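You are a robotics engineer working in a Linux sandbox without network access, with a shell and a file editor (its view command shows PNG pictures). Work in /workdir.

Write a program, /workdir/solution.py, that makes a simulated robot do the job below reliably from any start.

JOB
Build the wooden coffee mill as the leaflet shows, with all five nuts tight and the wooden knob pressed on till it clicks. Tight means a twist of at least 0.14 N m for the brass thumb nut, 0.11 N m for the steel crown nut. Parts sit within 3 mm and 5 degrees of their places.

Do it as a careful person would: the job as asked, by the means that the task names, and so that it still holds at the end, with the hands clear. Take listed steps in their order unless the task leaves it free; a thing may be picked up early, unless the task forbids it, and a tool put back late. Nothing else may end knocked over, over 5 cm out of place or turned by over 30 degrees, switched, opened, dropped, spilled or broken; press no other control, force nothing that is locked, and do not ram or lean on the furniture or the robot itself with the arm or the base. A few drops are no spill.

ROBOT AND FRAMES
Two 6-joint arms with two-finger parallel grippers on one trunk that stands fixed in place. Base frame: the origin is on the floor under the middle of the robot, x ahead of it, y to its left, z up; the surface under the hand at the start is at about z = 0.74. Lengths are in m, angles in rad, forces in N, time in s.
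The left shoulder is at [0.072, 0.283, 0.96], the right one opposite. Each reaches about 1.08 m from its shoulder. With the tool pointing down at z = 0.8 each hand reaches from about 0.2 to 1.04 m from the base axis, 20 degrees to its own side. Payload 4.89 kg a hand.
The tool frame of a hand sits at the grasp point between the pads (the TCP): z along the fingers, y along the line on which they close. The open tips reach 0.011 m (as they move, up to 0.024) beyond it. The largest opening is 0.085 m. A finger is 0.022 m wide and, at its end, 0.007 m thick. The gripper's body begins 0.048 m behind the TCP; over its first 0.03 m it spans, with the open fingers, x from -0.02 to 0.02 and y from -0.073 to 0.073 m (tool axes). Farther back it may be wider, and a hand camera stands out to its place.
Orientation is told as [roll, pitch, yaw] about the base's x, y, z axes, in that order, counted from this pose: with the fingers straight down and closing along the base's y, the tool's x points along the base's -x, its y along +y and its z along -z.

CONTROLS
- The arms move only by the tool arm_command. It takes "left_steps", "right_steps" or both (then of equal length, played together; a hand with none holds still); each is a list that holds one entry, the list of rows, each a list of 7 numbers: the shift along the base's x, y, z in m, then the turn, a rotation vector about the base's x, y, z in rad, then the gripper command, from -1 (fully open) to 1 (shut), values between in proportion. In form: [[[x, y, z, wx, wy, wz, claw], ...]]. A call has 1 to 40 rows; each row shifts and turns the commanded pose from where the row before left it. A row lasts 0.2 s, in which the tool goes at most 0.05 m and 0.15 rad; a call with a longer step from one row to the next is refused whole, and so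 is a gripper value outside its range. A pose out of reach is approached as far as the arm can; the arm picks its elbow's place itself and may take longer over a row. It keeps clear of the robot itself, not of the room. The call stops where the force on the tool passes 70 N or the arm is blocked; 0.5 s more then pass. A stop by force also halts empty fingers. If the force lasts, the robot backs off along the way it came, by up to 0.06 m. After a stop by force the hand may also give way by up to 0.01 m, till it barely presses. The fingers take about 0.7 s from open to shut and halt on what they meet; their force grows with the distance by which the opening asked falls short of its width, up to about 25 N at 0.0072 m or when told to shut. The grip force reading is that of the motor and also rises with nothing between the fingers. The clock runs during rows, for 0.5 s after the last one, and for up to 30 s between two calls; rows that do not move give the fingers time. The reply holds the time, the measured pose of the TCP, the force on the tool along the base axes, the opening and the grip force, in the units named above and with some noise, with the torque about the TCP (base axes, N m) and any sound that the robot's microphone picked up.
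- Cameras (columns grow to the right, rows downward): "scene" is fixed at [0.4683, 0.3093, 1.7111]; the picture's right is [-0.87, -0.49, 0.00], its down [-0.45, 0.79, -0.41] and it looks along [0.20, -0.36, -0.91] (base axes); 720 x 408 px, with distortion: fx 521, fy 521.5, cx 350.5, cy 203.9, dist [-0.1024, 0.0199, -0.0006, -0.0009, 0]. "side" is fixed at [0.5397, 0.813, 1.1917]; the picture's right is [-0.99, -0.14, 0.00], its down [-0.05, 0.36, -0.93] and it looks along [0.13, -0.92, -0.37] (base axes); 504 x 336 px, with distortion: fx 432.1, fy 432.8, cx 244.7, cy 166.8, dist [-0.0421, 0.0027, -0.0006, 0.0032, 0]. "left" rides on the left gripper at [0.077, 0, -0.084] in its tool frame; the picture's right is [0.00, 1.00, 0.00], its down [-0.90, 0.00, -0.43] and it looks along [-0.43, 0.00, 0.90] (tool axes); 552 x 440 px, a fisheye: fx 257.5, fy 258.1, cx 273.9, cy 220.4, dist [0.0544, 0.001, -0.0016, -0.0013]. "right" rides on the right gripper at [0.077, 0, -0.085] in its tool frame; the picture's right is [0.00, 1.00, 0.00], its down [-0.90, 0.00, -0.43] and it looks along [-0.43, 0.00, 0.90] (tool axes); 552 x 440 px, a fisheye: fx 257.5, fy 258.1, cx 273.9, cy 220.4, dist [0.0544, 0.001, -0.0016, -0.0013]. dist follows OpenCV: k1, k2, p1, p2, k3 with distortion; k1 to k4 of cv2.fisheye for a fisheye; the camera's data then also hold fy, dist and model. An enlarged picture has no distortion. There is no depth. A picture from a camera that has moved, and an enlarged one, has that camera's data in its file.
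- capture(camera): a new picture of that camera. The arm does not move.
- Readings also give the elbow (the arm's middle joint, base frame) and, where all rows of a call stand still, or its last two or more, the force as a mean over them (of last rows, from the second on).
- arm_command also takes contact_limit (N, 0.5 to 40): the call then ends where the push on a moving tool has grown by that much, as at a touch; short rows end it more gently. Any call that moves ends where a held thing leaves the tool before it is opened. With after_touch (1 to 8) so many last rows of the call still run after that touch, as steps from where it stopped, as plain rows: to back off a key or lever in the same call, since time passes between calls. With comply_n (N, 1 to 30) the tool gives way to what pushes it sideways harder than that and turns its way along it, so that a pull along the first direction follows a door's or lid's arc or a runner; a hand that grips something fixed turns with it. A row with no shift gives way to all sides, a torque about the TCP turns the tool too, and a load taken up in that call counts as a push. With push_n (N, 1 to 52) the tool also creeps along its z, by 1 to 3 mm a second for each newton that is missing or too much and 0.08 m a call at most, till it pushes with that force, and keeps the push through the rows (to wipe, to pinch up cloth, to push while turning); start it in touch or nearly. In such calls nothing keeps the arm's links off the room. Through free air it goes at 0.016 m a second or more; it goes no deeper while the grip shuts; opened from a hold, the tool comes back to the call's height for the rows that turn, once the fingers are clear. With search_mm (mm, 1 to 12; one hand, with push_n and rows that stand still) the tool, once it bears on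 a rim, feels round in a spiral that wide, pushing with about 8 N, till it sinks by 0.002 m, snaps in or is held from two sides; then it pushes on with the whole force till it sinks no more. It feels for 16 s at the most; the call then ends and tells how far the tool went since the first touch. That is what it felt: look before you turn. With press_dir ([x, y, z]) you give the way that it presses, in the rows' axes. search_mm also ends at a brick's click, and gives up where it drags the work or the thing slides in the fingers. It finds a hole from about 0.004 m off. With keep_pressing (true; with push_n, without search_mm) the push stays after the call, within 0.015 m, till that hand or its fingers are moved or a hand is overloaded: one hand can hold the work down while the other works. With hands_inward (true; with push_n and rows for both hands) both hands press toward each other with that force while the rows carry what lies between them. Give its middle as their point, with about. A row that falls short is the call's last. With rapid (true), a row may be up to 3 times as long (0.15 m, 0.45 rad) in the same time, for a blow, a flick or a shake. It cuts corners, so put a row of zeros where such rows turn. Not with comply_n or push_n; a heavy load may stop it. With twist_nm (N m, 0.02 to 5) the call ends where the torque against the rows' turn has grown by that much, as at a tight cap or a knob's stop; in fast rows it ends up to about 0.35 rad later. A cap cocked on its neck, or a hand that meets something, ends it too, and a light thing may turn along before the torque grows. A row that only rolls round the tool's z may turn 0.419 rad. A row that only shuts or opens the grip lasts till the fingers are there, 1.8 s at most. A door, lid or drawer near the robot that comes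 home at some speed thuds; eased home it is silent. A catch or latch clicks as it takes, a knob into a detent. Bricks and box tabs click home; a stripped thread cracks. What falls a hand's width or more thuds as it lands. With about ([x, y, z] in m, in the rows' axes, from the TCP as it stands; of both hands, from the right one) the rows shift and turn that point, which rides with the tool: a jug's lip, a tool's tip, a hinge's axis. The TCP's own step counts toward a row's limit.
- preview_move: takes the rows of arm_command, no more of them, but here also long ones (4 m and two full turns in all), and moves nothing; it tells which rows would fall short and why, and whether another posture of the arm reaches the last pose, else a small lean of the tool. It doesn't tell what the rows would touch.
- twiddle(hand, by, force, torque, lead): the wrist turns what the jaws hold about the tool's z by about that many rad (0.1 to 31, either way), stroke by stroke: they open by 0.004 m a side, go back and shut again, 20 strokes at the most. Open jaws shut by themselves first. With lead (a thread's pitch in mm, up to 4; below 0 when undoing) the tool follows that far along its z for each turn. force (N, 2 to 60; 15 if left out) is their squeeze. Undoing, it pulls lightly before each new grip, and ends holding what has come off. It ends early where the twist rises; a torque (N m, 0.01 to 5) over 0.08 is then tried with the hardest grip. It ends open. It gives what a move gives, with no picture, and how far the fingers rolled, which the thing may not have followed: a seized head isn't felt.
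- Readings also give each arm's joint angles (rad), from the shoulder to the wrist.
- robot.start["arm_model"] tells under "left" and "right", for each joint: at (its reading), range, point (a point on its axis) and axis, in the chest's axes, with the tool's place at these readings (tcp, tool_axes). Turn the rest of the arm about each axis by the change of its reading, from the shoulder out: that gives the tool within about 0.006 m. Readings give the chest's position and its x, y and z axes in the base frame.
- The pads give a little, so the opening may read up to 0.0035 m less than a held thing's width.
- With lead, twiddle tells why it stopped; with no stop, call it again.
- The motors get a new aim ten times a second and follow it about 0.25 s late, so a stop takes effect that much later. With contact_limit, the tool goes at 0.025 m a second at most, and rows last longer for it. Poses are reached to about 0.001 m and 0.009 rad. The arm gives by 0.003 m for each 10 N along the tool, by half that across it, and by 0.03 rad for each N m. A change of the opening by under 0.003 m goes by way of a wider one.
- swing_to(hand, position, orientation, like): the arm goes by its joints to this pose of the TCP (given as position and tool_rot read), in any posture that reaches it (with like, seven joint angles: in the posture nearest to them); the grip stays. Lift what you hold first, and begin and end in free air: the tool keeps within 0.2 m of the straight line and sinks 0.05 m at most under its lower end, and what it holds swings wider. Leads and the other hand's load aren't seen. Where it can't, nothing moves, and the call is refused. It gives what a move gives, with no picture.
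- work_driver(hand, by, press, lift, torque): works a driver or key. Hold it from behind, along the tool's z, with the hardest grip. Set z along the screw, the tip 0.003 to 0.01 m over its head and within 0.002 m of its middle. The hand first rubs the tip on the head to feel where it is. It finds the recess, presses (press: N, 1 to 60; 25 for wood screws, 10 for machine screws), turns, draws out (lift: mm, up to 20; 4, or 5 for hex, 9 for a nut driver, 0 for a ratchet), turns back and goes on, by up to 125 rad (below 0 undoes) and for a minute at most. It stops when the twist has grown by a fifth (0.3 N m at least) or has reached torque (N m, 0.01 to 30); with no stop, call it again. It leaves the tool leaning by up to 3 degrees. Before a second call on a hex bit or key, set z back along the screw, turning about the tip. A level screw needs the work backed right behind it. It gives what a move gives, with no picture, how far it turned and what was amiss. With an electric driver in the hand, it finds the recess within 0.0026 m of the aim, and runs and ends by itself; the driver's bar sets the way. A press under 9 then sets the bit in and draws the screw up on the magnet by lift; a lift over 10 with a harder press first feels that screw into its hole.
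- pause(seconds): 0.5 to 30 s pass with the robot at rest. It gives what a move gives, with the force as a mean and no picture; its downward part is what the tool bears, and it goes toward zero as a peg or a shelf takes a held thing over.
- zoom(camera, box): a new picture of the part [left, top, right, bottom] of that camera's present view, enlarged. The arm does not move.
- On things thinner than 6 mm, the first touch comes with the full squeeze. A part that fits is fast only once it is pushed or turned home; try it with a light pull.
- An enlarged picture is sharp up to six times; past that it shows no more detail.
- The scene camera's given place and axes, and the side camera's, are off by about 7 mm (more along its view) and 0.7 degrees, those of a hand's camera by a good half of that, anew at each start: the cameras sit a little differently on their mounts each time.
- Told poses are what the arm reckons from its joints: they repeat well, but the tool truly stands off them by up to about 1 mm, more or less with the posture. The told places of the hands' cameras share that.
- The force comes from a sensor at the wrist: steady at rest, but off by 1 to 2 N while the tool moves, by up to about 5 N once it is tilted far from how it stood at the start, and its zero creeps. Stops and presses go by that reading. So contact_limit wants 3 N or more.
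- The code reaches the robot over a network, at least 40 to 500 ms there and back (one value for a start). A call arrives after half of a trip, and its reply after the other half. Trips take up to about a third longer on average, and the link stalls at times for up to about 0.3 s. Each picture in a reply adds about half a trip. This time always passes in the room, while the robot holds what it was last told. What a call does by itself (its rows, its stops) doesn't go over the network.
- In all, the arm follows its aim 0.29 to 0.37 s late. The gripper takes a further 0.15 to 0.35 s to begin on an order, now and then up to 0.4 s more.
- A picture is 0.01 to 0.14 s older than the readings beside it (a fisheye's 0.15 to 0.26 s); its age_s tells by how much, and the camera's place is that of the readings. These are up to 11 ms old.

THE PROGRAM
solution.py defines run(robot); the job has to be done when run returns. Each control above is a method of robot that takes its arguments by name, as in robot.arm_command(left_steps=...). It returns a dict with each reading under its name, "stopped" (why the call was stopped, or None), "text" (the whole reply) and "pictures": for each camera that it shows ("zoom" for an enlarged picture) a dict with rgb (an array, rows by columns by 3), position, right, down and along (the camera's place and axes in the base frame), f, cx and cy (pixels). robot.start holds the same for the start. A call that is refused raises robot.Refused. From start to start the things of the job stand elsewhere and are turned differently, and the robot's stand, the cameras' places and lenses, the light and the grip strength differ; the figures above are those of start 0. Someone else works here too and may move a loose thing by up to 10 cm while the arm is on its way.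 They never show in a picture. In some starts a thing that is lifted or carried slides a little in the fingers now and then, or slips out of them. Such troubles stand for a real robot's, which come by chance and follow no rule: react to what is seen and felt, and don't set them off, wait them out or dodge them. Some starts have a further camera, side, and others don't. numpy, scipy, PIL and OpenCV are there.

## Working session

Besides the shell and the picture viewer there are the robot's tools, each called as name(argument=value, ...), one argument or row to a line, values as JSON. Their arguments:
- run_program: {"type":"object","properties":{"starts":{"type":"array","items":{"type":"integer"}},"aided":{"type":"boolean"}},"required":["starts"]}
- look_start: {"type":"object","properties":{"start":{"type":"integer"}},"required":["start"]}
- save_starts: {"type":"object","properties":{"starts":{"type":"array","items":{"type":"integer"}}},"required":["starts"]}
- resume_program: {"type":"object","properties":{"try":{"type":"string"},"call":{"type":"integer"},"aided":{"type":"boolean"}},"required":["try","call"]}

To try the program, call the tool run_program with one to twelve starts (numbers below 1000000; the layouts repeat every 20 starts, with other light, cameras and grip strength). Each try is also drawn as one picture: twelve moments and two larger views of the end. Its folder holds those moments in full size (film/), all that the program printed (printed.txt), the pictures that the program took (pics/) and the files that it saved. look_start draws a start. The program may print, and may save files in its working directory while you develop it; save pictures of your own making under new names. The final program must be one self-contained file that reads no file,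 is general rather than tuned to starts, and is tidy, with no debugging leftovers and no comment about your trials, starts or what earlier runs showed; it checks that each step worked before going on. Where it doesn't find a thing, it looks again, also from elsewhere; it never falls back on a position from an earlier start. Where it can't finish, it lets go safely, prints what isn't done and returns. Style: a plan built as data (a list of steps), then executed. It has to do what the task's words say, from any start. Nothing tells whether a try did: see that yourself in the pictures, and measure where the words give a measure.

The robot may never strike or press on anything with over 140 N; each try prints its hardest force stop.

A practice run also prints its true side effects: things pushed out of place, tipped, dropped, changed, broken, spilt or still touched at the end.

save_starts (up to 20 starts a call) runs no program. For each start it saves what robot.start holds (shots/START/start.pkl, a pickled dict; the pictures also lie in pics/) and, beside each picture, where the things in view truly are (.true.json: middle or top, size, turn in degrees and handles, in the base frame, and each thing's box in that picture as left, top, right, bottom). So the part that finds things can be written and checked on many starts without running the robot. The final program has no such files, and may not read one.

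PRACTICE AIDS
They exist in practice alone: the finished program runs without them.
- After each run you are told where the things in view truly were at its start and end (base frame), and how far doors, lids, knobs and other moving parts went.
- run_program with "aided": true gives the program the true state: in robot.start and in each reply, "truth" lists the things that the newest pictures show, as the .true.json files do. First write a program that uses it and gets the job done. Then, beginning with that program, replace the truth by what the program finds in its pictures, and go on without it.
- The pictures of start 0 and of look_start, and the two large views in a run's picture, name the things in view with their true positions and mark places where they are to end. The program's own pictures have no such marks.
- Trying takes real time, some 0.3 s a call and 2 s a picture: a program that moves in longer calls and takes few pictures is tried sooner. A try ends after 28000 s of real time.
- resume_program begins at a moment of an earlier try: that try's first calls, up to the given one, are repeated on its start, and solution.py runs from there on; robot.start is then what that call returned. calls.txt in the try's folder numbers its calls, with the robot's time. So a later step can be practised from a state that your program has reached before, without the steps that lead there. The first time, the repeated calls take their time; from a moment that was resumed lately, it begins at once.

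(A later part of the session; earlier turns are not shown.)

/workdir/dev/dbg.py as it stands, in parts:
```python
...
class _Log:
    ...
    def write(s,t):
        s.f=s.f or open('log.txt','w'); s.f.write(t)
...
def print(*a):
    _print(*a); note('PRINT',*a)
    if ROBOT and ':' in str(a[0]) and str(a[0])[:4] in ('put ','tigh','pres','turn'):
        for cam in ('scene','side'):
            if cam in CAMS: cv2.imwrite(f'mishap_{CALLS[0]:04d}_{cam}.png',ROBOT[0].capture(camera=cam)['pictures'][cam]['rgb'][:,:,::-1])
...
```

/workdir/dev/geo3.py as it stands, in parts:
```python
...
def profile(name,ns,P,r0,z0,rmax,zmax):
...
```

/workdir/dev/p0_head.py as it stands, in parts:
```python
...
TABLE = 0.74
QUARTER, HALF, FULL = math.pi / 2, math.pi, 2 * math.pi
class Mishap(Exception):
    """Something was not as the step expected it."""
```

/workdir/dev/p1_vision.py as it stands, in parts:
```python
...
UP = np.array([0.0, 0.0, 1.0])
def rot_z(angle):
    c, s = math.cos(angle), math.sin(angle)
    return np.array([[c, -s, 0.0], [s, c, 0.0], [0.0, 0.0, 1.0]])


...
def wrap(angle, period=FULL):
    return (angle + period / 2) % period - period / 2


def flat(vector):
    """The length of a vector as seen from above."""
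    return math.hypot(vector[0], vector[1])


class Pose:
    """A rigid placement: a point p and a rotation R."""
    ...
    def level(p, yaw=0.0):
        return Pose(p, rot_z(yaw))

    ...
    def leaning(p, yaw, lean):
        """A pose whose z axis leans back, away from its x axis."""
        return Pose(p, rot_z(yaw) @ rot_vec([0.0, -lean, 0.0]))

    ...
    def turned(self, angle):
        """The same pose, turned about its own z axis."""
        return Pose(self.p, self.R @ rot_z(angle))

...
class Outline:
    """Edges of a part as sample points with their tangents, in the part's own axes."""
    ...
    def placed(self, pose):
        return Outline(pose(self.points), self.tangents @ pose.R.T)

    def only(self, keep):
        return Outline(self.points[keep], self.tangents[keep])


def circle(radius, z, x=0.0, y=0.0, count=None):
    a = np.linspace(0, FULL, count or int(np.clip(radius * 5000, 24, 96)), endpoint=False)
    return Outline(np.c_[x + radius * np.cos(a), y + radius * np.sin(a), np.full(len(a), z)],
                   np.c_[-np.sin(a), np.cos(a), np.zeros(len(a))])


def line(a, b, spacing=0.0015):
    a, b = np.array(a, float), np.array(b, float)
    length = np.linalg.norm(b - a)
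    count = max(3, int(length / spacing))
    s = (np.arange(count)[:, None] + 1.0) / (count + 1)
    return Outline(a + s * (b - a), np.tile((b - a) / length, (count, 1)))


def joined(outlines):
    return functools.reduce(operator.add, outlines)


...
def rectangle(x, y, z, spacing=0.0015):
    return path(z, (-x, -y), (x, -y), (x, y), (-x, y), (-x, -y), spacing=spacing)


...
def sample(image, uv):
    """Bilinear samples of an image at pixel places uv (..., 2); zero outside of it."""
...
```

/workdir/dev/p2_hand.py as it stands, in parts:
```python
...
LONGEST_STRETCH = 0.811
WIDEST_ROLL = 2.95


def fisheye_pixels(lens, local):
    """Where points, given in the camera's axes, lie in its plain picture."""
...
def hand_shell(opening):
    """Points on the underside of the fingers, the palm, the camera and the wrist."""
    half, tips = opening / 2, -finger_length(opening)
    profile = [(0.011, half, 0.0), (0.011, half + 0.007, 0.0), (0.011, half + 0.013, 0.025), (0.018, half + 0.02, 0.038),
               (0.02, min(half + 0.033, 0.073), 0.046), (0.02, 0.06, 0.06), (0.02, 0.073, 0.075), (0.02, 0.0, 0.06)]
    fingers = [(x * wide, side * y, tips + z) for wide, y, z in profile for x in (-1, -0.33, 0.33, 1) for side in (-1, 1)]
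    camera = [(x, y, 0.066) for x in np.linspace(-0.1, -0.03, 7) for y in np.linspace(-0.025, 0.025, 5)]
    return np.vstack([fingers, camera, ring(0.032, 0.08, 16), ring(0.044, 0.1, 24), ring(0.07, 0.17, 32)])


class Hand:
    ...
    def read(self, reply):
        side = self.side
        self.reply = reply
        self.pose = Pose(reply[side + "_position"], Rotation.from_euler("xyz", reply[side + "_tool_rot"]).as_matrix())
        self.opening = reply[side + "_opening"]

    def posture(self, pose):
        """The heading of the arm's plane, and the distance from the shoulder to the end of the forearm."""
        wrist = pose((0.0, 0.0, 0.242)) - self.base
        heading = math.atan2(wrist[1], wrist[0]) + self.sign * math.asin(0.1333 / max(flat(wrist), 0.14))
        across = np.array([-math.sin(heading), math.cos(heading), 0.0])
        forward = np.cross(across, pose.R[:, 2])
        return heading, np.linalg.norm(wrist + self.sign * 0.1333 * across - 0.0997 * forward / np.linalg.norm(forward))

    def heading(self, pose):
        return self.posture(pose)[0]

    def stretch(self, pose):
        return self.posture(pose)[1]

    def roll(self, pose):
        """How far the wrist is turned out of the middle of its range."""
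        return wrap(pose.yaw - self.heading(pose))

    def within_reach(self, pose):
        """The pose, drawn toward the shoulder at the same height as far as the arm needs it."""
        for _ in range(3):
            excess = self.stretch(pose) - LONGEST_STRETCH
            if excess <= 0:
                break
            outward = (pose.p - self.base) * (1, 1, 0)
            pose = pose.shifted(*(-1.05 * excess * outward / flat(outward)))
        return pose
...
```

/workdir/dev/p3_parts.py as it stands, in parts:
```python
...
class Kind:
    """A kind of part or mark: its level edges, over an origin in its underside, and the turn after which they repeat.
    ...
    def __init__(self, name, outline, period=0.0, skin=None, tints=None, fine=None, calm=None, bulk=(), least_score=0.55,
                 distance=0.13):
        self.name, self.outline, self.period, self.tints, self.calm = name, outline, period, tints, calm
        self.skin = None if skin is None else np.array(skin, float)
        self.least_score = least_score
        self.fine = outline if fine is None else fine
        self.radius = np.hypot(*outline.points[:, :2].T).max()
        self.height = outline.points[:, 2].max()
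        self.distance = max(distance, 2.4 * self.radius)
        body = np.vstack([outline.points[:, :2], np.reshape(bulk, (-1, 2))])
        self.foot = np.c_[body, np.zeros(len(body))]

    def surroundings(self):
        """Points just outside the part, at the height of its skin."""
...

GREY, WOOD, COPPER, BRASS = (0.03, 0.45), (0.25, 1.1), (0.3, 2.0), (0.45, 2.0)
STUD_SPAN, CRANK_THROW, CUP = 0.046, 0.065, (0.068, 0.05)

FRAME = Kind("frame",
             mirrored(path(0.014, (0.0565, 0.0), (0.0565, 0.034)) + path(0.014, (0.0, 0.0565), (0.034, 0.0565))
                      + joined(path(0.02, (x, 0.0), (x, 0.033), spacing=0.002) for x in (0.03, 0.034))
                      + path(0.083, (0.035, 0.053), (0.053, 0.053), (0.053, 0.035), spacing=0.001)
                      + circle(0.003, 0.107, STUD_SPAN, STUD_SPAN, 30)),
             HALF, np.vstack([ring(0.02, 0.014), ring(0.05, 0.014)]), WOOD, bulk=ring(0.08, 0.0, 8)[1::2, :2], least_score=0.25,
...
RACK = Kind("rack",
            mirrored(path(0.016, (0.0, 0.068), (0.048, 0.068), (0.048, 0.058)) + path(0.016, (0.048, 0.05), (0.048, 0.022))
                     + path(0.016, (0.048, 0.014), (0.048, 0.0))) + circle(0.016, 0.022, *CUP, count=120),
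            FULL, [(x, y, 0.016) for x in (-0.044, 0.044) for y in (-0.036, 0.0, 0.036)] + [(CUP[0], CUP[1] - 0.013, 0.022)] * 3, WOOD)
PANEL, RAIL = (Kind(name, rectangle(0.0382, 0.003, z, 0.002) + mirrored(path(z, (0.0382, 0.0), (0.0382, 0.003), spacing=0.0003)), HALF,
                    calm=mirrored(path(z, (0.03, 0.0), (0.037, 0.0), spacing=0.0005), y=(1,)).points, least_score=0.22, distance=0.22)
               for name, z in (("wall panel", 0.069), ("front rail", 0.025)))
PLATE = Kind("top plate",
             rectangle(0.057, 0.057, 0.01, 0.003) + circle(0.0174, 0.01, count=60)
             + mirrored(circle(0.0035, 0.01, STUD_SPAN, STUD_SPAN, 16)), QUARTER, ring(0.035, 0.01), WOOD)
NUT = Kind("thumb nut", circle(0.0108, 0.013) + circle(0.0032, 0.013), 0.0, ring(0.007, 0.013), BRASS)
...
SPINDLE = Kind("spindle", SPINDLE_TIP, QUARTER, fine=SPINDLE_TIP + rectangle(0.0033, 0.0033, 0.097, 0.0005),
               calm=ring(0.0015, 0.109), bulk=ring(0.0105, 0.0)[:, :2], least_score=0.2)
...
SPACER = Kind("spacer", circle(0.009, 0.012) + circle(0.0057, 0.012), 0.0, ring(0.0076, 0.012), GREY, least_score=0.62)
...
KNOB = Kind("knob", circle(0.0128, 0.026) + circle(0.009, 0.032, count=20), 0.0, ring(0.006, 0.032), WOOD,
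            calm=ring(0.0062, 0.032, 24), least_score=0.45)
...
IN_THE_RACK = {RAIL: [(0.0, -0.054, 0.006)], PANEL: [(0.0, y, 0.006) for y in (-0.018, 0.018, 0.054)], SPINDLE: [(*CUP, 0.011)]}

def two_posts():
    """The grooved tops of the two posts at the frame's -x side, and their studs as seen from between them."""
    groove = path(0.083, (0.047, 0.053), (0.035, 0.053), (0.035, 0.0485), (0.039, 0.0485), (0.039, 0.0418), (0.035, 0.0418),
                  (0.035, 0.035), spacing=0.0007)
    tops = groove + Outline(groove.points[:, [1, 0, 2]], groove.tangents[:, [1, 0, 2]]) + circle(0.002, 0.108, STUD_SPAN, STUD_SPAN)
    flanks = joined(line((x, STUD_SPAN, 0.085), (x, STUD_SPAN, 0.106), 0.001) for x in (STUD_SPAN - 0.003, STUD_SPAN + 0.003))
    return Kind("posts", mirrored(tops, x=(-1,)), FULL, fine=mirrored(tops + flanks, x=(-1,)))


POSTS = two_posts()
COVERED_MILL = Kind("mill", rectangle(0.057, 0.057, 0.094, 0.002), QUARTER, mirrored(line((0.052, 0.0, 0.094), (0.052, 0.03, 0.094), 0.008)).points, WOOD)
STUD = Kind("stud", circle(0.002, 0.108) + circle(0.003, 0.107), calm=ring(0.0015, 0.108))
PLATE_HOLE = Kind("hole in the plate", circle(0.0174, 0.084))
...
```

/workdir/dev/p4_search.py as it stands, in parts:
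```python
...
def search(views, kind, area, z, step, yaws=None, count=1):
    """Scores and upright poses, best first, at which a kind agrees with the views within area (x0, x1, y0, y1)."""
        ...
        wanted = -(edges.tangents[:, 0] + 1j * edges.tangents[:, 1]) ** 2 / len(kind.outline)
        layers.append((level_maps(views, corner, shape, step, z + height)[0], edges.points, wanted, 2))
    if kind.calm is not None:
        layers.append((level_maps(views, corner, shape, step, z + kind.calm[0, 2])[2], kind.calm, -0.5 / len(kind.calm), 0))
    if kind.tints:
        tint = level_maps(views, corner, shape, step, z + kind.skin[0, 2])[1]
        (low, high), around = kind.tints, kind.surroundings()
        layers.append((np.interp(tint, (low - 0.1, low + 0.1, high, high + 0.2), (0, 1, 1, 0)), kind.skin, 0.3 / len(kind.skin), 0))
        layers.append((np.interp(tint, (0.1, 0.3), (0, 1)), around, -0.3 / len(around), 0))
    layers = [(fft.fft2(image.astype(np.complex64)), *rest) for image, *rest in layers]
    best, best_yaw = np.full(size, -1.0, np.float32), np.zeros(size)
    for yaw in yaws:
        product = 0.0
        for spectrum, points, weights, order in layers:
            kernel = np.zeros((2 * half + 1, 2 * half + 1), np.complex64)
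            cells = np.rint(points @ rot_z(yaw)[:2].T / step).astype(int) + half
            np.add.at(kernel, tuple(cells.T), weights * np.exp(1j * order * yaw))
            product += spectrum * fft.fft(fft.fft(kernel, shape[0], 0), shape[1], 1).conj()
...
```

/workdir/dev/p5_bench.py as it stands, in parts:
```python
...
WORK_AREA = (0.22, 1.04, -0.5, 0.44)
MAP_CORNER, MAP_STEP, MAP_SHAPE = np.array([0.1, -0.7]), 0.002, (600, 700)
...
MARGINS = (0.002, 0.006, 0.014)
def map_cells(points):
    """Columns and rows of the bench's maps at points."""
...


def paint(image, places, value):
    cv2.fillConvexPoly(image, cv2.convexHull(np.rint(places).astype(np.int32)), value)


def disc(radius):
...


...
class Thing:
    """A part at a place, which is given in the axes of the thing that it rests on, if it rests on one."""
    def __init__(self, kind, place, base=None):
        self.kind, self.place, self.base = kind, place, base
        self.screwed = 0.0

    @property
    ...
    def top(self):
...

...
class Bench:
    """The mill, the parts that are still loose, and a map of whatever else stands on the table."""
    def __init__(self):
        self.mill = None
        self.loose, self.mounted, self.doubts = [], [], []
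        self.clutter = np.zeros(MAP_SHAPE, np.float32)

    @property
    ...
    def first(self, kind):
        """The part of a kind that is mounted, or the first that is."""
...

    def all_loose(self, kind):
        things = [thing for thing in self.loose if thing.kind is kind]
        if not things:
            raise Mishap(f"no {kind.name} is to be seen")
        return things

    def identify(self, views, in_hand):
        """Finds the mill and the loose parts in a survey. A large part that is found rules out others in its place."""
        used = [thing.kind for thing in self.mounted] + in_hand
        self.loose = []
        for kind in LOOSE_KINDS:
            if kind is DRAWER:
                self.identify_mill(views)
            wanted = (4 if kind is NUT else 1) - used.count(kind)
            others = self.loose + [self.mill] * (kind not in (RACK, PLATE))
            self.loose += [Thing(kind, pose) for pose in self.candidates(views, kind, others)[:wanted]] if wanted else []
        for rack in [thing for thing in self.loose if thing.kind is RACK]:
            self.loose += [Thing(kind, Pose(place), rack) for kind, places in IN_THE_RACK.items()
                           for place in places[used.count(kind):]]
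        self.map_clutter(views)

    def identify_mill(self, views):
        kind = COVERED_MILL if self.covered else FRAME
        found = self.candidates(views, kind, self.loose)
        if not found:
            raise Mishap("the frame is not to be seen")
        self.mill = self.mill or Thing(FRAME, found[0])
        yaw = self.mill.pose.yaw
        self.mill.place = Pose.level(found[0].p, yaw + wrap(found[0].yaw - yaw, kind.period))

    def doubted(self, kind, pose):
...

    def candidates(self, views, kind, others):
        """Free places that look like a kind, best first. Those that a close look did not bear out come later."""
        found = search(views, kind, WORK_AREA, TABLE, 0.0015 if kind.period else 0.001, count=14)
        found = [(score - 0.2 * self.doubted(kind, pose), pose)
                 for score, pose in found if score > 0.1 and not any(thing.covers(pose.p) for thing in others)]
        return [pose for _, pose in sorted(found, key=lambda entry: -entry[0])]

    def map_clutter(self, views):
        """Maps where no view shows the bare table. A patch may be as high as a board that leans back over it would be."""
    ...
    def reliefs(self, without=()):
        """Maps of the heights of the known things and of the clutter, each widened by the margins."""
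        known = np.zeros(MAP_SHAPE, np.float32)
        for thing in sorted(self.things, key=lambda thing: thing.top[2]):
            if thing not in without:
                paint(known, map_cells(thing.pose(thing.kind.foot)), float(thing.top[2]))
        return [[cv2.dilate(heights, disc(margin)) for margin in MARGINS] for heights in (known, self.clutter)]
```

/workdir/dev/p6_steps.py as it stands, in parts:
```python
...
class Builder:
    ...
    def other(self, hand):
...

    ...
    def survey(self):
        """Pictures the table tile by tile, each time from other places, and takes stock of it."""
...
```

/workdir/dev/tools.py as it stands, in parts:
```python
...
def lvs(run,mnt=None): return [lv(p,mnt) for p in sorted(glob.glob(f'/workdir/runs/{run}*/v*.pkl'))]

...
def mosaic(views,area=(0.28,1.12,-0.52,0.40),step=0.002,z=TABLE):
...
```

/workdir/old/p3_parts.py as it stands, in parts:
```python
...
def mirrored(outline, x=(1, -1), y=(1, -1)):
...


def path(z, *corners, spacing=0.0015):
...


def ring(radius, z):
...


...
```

View /workdir/my/m.png

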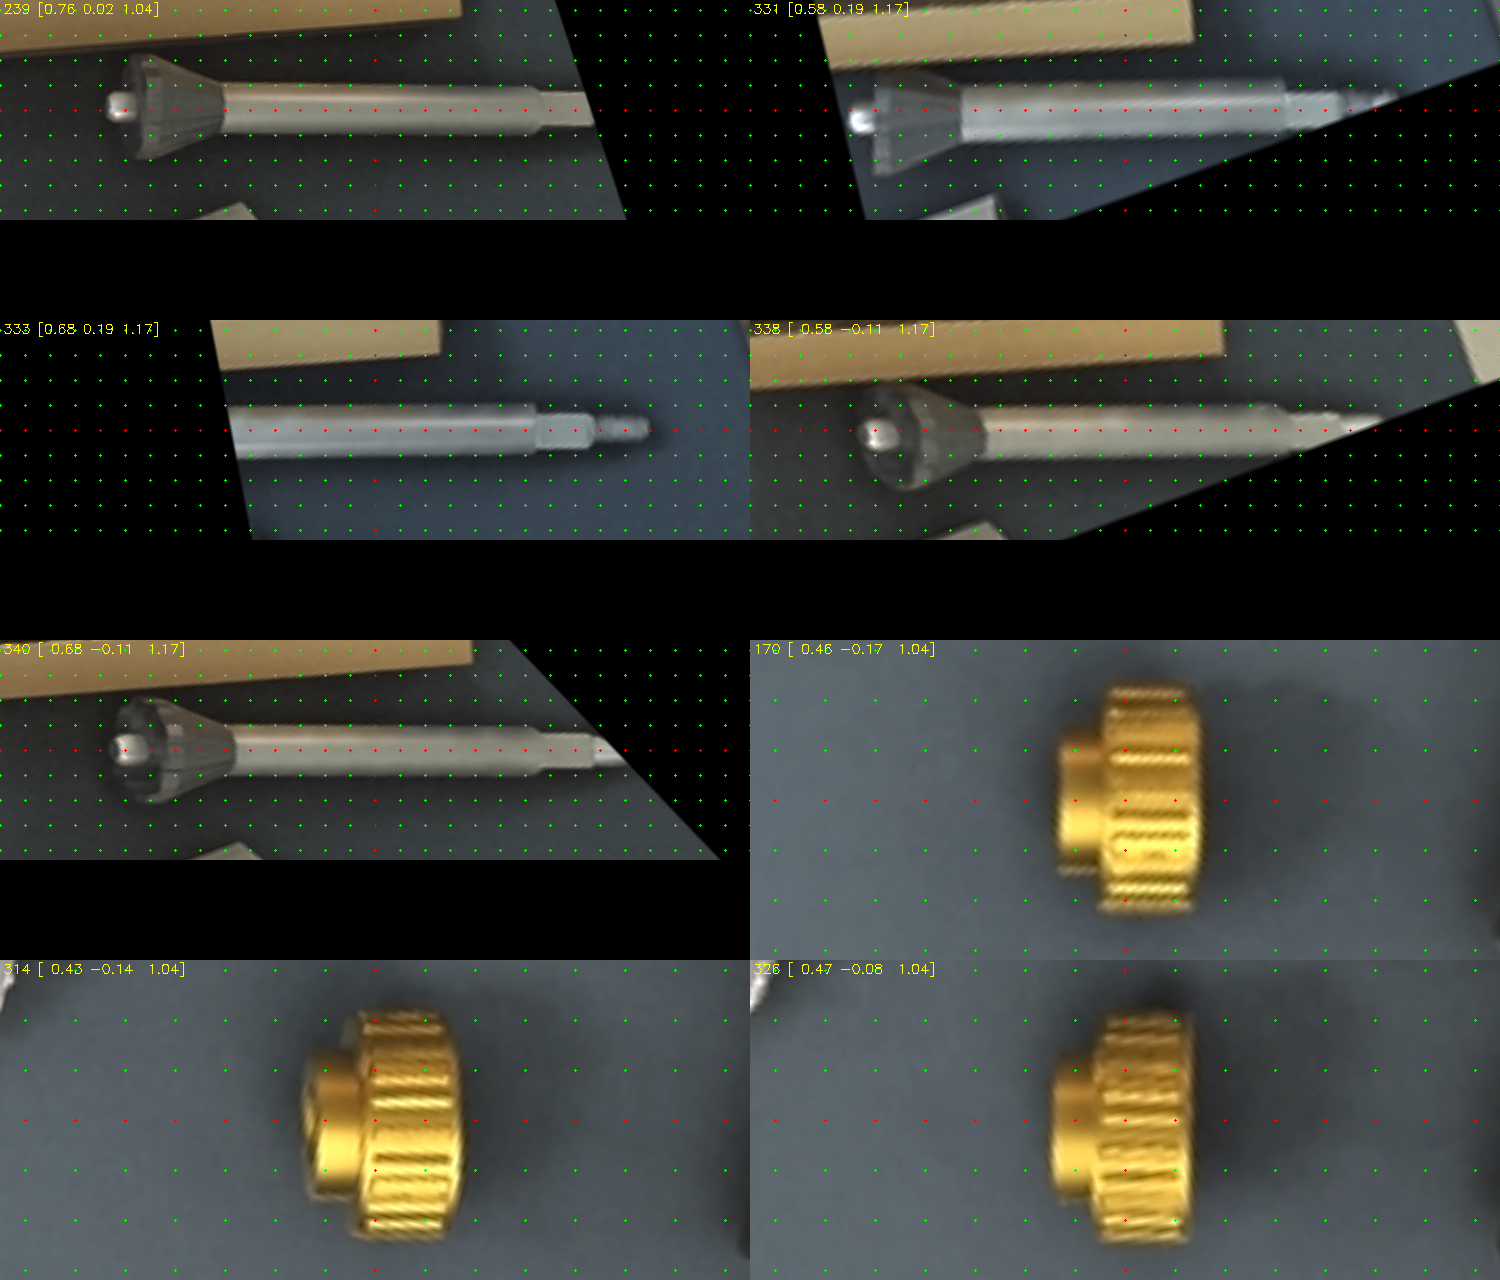

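View /workdir/my/leaf_full.png

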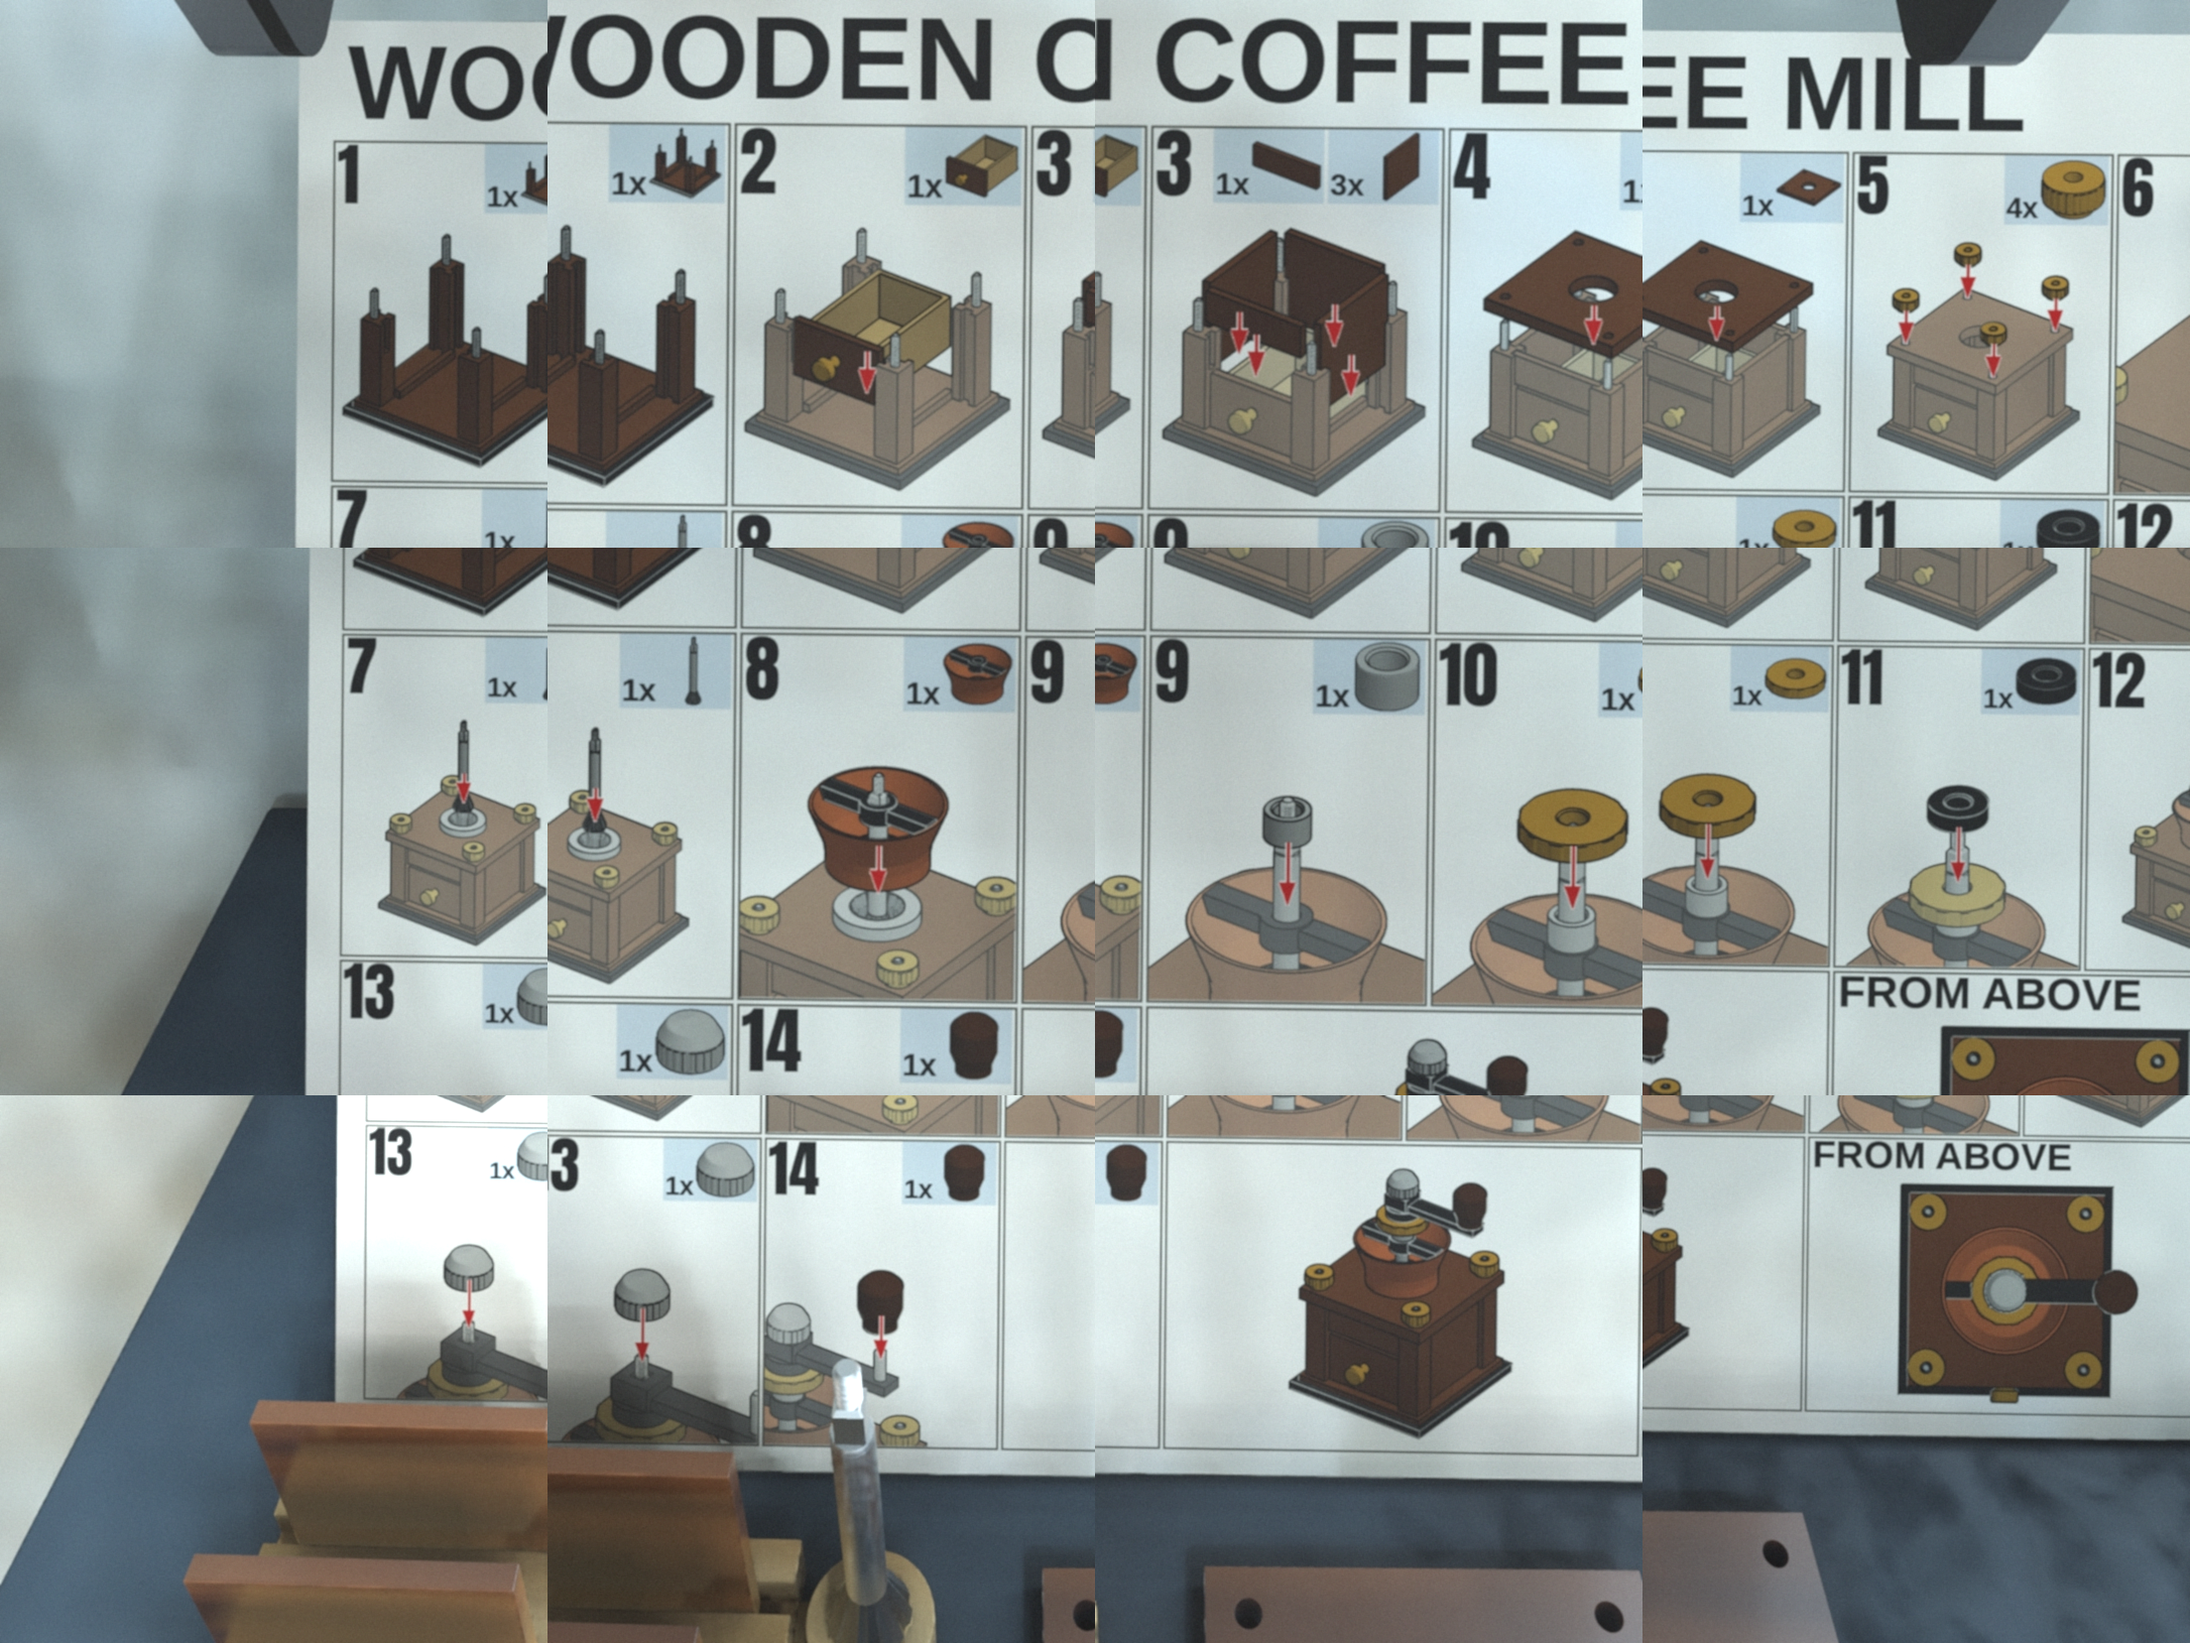

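```bash
cd /workdir; mkdir -p bak; cp dev/p[0-9]_*.py bak/; python3 - <<'P'
def edit(f,*pairs):
    s=open('dev/'+f).read()
    for a,b in pairs:
        assert s.count(a)==1,(f,a,s.count(a))
        s=s.replace(a,b)
    open('dev/'+f,'w').write(s)

edit('p2_hand.py',
('''    def posture(self, pose):
        """The heading of the arm's plane, and the distance from the shoulder to the end of the forearm."""
        wrist = pose((0.0, 0.0, 0.242)) - self.base
        heading = math.atan2(wrist[1], wrist[0]) + self.sign * math.asin(0.1333 / max(flat(wrist), 0.14))
        across = np.array([-math.sin(heading), math.cos(heading), 0.0])
        forward = np.cross(across, pose.R[:, 2])
        return heading, np.linalg.norm(wrist + self.sign * 0.1333 * across - 0.0997 * forward / np.linalg.norm(forward))

    def heading(self, pose):
        return self.posture(pose)[0]

    def stretch(self, pose):
        return self.posture(pose)[1]
''','''    def heading(self, pose):
        """The direction of the plane in which the arm bends."""
        wrist = pose(WRIST) - self.base
        return math.atan2(wrist[1], wrist[0]) + self.sign * math.asin(0.1333 / max(flat(wrist), 0.14))

    def joints(self, pose):
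        """The middles of the wrist's joints, from the hand to the end of the forearm."""
        across = rot_z(self.heading(pose))[:, 1]
        forward = np.cross(across, pose.R[:, 2])
        return np.cumsum([pose(WRIST), -0.0997 * forward / np.linalg.norm(forward), self.sign * 0.1333 * across], axis=0)

    def stretch(self, pose):
        return np.linalg.norm(self.joints(pose)[2] - self.base)

    def body(self, pose, opening):
        """Points on the underside of the hand and the wrist."""
        return np.vstack([pose(hand_shell(round(opening, 3))), *(self.joints(pose)[:, None] + JOINT_SHELL)])
'''),
('''WIDEST_ROLL = 2.95
''','''WIDEST_ROLL = 2.95
WRIST = (0.0, 0.0, 0.242)
JOINT_SHELL = np.vstack([ring(0.065, -0.02), ring(0.04, -0.06, 8)])
'''),
('"""Points on the underside of the fingers, the palm, the camera and the wrist."""','"""Points on the underside of the fingers, the palm and the camera."""'))

edit('p3_parts.py',
('''        self.foot = np.c_[body, np.zeros(len(body))]
''','''        self.foot = np.c_[body, np.zeros(len(body))]
        self.part, self.upright = self, Pose()
'''),
('''

GREY, WOOD,''','''

class Fallen(Kind):
    """A part that has fallen over toward -x. upright is the pose of its own axes; it rights itself from a tilt of slack."""

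    def __init__(self, part, upright, slack, edges, period, skin, tints, calm=None):
        levels = np.c_[edges.points[:, :2], np.round(edges.points[:, 2] / 0.006) * 0.006]
        super().__init__(part.name, Outline(levels, edges.tangents), period, skin, tints, edges, calm, least_score=0.45)
        self.part, self.upright, self.slack = part, upright, slack

    @staticmethod
    def board(part):
        half = part.height / 2
        face = np.array([(x * (half - 0.006), y * 0.032, 0.006) for x in (-1, 0, 1) for y in np.linspace(-1, 1, 7)])
        upright = Pose.leaning((half, 0.0, 0.003), 0.0, QUARTER).turned(QUARTER)
        return Fallen(part, upright, 0.0, rectangle(half, 0.0382, 0.006), HALF, face, WOOD, face)

    @staticmethod
    def round(part, profile, rests, slack, tints):
        """A turned part with a profile of (height, radius), which lies on two of those rims."""
        (z0, r0), (z1, r1) = (profile[index] for index in rests)
        tilt, length = math.atan2(r1 - r0, z1 - z0), profile[-1][0]
        upright = Pose.leaning((length / 2 * math.cos(tilt), 0.0, r0 * math.cos(tilt) - z0 * math.sin(tilt)), 0.0, QUARTER - tilt)
        flanks = joined(line((0.0, a[1], a[0]), (0.0, b[1], b[0]), 0.001) for a, b in zip(profile, profile[1:]) if b[0] > a[0])
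        rims = joined(circle(r, z, count=round(r * 4000)) for z, r in {profile[0], profile[-1], *(profile[index] for index in rests)})
        edges = (mirrored(flanks, x=(1,)) + rims.only(rims.points[:, 0] > 0)).placed(upright)
        axis = upright(np.outer(np.linspace(0.2, 0.8, 7) * length, UP))
        skin = np.c_[axis[:, :2], np.full(7, axis[:, 2].mean())]
        return Fallen(part, upright, slack, edges, FULL, skin, tints)


GREY, WOOD,'''),
('''                    calm=mirrored(path(z, (0.03, 0.0), (0.037, 0.0), spacing=0.0005), y=(1,)).points, least_score=0.22, distance=0.22)
''','''                    line((-0.036, 0.0, z), (0.036, 0.0, z), 0.008).points, WOOD, least_score=0.52, distance=0.22,
                    calm=mirrored(path(z, (0.03, 0.0), (0.037, 0.0), spacing=0.0005), y=(1,)).points)
'''),
('''

def two_posts():''','''
FLAT_PANEL, FLAT_RAIL = Fallen.board(PANEL), Fallen.board(RAIL)
LYING_NUT = Fallen.round(NUT, [(0.0, 0.007), (0.004, 0.007), (0.004, 0.011), (0.013, 0.011)], (2, 3), 0.4, BRASS)
LYING_SPINDLE = Fallen.round(SPINDLE, [(0.0, 0.002), (0.005, 0.003), (0.005, 0.0105), (0.008, 0.0105), (0.023, 0.005), (0.0865, 0.005),
                                       (0.0865, 0.004), (0.0975, 0.004), (0.0975, 0.003), (0.109, 0.003)], (3, 5), 0.0, GREY)
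LYING_SPACER = Fallen.round(SPACER, [(0.0, 0.009), (0.012, 0.009)], (0, 1), 0.55, GREY)
LYING_KNOB = Fallen.round(KNOB, [(0.0, 0.0085), (0.008, 0.0095), (0.018, 0.0128), (0.027, 0.0128), (0.032, 0.009)], (0, 2), 0.12, WOOD)


def two_posts():'''),
('''COVERED_MILL = Kind("mill", rectangle(0.057, 0.057, 0.094, 0.002), QUARTER, mirrored(line((0.052, 0.0, 0.094), (0.052, 0.03, 0.094), 0.008)).points, WOOD)
''','''OPEN_MILL = Kind("mill", FRAME.outline.only(FRAME.outline.points[:, 2] != 0.02), QUARTER)
COVERED_MILL = Kind("mill", rectangle(0.057, 0.057, 0.094, 0.002), QUARTER, mirrored(path(0.094, (0.052, 0.0), (0.052, 0.03))).points, WOOD)
'''))

edit('p4_search.py',
('''        layers.append((np.interp(tint, (0.1, 0.3), (0, 1)), around, -0.3 / len(around), 0))
''','''        if z < TABLE + 0.001:
            layers.append((np.interp(tint, (0.1, 0.3), (0, 1)), around, -0.3 / len(around), 0))
'''))

edit('p5_bench.py',
('''        self.clutter = np.zeros(MAP_SHAPE, np.float32)
''','''        self.clutter = self.fixtures = np.zeros(MAP_SHAPE, np.float32)
'''),
('thing for thing in self.loose if thing.kind is kind]','thing for thing in self.loose if thing.kind.part is kind]'),
('''    def identify(self, views, in_hand):
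        """Finds the mill and the loose parts in a survey. A large part that is found rules out others in its place."""
        used = [thing.kind for thing in self.mounted] + in_hand
''','''    def identify(self, views, astray=None):
        """Finds the mill and the loose parts, but for one that is astray. A large part rules out others in its place."""
        used = [thing.kind for thing in self.mounted] + [astray]
'''),
('''            self.loose += [Thing(kind, pose) for pose in self.candidates(views, kind, others)[:wanted]] if wanted else []
''','''            self.loose += [Thing(kind, pose) for _, pose in self.candidates(views, kind, others)[:wanted]] if wanted else []
'''),
('''        self.map_clutter(views)

''','''        self.map_clutter(views)
        if not astray:
            self.fixtures = self.clutter

'''),
('''        kind = COVERED_MILL if self.covered else FRAME
        found = self.candidates(views, kind, self.loose)
        if not found:
            raise Mishap("the frame is not to be seen")
        self.mill = self.mill or Thing(FRAME, found[0])
        yaw = self.mill.pose.yaw
        self.mill.place = Pose.level(found[0].p, yaw + wrap(found[0].yaw - yaw, kind.period))
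''','''        kind = COVERED_MILL if self.covered else OPEN_MILL if self.mounted else FRAME
        found = self.candidates(views, kind, self.loose, around(self.mill.pose.p, 0.11) if self.mounted else WORK_AREA)
        if not found:
            raise Mishap("the frame is not to be seen")
        pose = found[0][1]
        self.mill = self.mill or Thing(FRAME, pose)
        yaw = self.mill.pose.yaw
        self.mill.place = Pose.level(pose.p, yaw + wrap(pose.yaw - yaw, kind.period))

    def suspects(self, views, part, looks):
        """Where and how a part that is astray may lie, likeliest first: on the table, on the top plate, or still in the rack."""
        found = [(score - 0.2 * bool(sample(self.fixtures, map_cells(pose.p))), Thing(look, pose))
                 for look in looks for score, pose in self.candidates(views, look, self.things)[:3]]
        if self.covered:
            deck = self.first(PLATE).top[2]
            found += [(score, Thing(look, pose)) for look in looks for score, pose in self.candidates(
                views, look, [thing for thing in self.mounted if thing.top[2] > deck + 0.003], around(self.mill.pose.p, 0.055), deck)[:1]]
        things = [thing for _, thing in sorted(found, key=lambda entry: -entry[0])[:4]]
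        if part in IN_THE_RACK:
            place = IN_THE_RACK[part][sum(thing.kind is part for thing in self.mounted)]
            things += [Thing(part, Pose(place), rack) for rack in self.loose if rack.kind is RACK]
        return things
'''),
('''    def candidates(self, views, kind, others):
        """Free places that look like a kind, best first. Those that a close look did not bear out come later."""
        found = search(views, kind, WORK_AREA, TABLE, 0.0015 if kind.period else 0.001, count=14)
''','''    def candidates(self, views, kind, others, area=WORK_AREA, z=TABLE):
        """Scores of free places that look like a kind, best first. Those that a close look did not bear out come later."""
        found = search(views, kind, area, z, 0.0015 if kind.period else 0.001, count=14)
'''),
('''        return [pose for _, pose in sorted(found, key=lambda entry: -entry[0])]
''','''        return sorted(found, key=lambda entry: -entry[0])
'''),
('''        return [[cv2.dilate(heights, disc(margin)) for margin in MARGINS] for heights in (known, self.clutter)]
''','''        return [[cv2.dilate(heights, disc(margin)) for margin in MARGINS] for heights in (known, self.clutter)]

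    def clearings(self, thing):
        """Places with room for a thing, among those where parts have stood and so surely on the table."""
        known, clutter = self.reliefs((thing,))
        room = cv2.distanceTransform(np.uint8(known[0] + clutter[0] == 0), cv2.DIST_L2, 5) * MAP_STEP
        stood = np.zeros(MAP_SHAPE, np.uint8)
        paint(stood, map_cells([other.origin for other in self.things]), 1)
        room *= stood
        places = []
        while len(places) < 16 and room.max() > thing.kind.radius + 0.012:
            row, column = np.unravel_index(room.argmax(), MAP_SHAPE)
            places.append((*(MAP_CORNER + MAP_STEP * np.array([row, column])), TABLE))
            cv2.circle(room, (int(column), int(row)), round(0.035 / MAP_STEP), 0.0, -1)
        return places
'''),
('''        self.screwed = 0.0
''','''        self.origin, self.screwed = self.pose.p, 0.0
'''),
('''def paint(image''','''def around(point, reach):
    return point[0] - reach, point[0] + reach, point[1] - reach, point[1] + reach


def paint(image'''))
P
cat > dev/t.py <<'P'
exec(open('/workdir/dev/tools.py').read())
import time
def prep(run,a,b):
    vs=[v for v in lvs(run) if a<=v.n<=b]
    for side in ('left','right'):
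        own=[v for v in vs if v.d['side']==side]; m=np.median([v.table_warmth for v in own])
        for v in own: v.table_warmth=min(v.table_warmth,m+0.02)
    return vs
def show(n,L): print(n,' '.join(f'{s:.2f}({p.p[0]:.3f},{p.p[1]:.3f},{math.degrees(p.yaw):.0f})' for s,p in L[:5]))
B=Bench()
for a,b in ((213,230),(249,266)):
    vs=prep('025',a,b)
    for K in (OPEN_MILL,FRAME): show(K.name,B.candidates(vs,K,[],around((0.65,-0.02),0.11)))
    for K in (FLAT_RAIL,RAIL): t=time.time(); show(K.name,B.candidates(vs,K,[])); print(round(time.time()-t,1))
vs=prep('026',329,346)
show('open',B.candidates(vs,OPEN_MILL,[],around((0.57,-0.083),0.11)))
for K in (FLAT_PANEL,PANEL,FLAT_RAIL,RAIL,LYING_NUT,NUT,LYING_SPINDLE,LYING_SPACER,SPACER,LYING_KNOB,KNOB):
    t=time.time(); show(K.name+('*' if K.part is not K else ''),B.candidates(vs,K,[])); print(round(time.time()-t,1))
cv2.imwrite('/workdir/my/m.png',mosaic(vs,area=(0.2,1.0,-0.5,0.35),step=0.001)[:,:,::-1])
P
python3 dev/t.py
```

```text
mill 0.30(0.648,-0.021,76) 0.16(0.667,0.018,75) 0.16(0.624,-0.120,78) 0.15(0.692,-0.019,9) 0.15(0.755,-0.051,56)
frame 0.16(0.648,-0.021,76)
front rail 0.43(0.853,-0.013,178) 0.41(0.853,0.025,0) 0.40(0.564,0.439,178) 0.39(0.616,0.334,0) 0.36(0.764,0.173,172)
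0.7
front rail 0.43(0.820,-0.050,0) 0.39(0.988,0.062,91) 0.38(0.787,-0.050,0) 0.36(0.855,0.017,91) 0.36(0.574,0.433,84)
0.7
mill 0.36(0.648,-0.019,76) 0.17(0.648,-0.076,5) 0.17(0.558,0.004,76) 0.16(0.758,-0.066,68) 0.15(0.679,0.044,50)
frame 0.17(0.648,-0.019,76)
front rail 0.74(0.616,0.169,149) 0.41(0.853,-0.014,0) 0.40(0.853,0.023,0) 0.40(0.763,0.166,172) 0.39(1.016,0.315,88)
0.7
front rail 0.45(0.489,0.308,0) 0.43(0.284,0.410,91) 0.41(0.782,0.343,91) 0.36(0.235,0.404,91) 0.36(0.582,0.343,91)
0.7
open 0.50(0.570,-0.084,0) 0.19(0.570,0.010,0) 0.17(0.512,0.004,16) 0.17(0.623,0.018,28) 0.16(0.517,-0.074,76)
wall panel* 0.70(0.298,0.146,166) 0.47(0.600,0.053,112) 0.34(0.379,0.238,0) 0.34(0.573,0.238,0) 0.34(0.524,0.238,0)
0.9
wall panel 0.43(0.840,0.175,77) 0.39(0.592,0.240,77) 0.37(0.541,0.238,91) 0.36(0.809,-0.491,165) 0.36(0.387,0.204,0)
0.7
front rail* 0.52(0.274,0.152,169) 0.51(0.319,0.140,165) 0.47(0.607,0.031,113) 0.39(0.778,-0.111,3) 0.36(0.690,-0.117,3)
0.7
front rail 0.47(0.875,-0.077,91) 0.42(0.607,0.019,24) 0.40(0.571,0.166,74) 0.38(0.711,-0.491,88) 0.37(0.589,0.073,27)
0.7
thumb nut* 0.55(0.468,-0.142,-158) 0.48(0.438,-0.050,-47) 0.47(0.397,0.016,141) 0.45(0.705,-0.237,141) 0.43(0.481,-0.101,-37)
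0.6
thumb nut 0.91(0.437,-0.047,0) 0.89(0.399,0.015,0) 0.88(0.707,-0.237,0) 0.52(0.470,-0.143,0) 0.51(0.559,-0.484,0)
0.3
spindle* 0.63(0.784,0.124,-110) 0.58(0.677,0.123,76) 0.57(0.714,0.114,73) 0.57(0.949,-0.285,14) 0.56(0.574,-0.021,0)
1.8
spacer* 0.67(0.418,-0.137,-86) 0.63(0.571,-0.222,95) 0.61(0.784,-0.260,48) 0.60(0.511,-0.136,-86) 0.57(0.517,-0.227,179)
0.6
spacer 0.86(0.785,-0.259,0) 0.62(0.416,-0.136,0) 0.56(0.614,-0.250,0) 0.56(0.505,-0.227,0) 0.54(0.360,-0.084,0)
0.3
knob* 0.56(0.568,-0.485,0) 0.56(0.705,-0.239,43) 0.55(0.438,-0.047,21) 0.54(0.397,0.017,135) 0.52(0.481,-0.104,-82)
0.8
knob 0.63(0.396,0.010,0) 0.63(0.433,-0.050,0) 0.52(0.701,-0.245,0) 0.50(0.483,-0.101,0) 0.31(0.564,-0.483,0)
0.6
```

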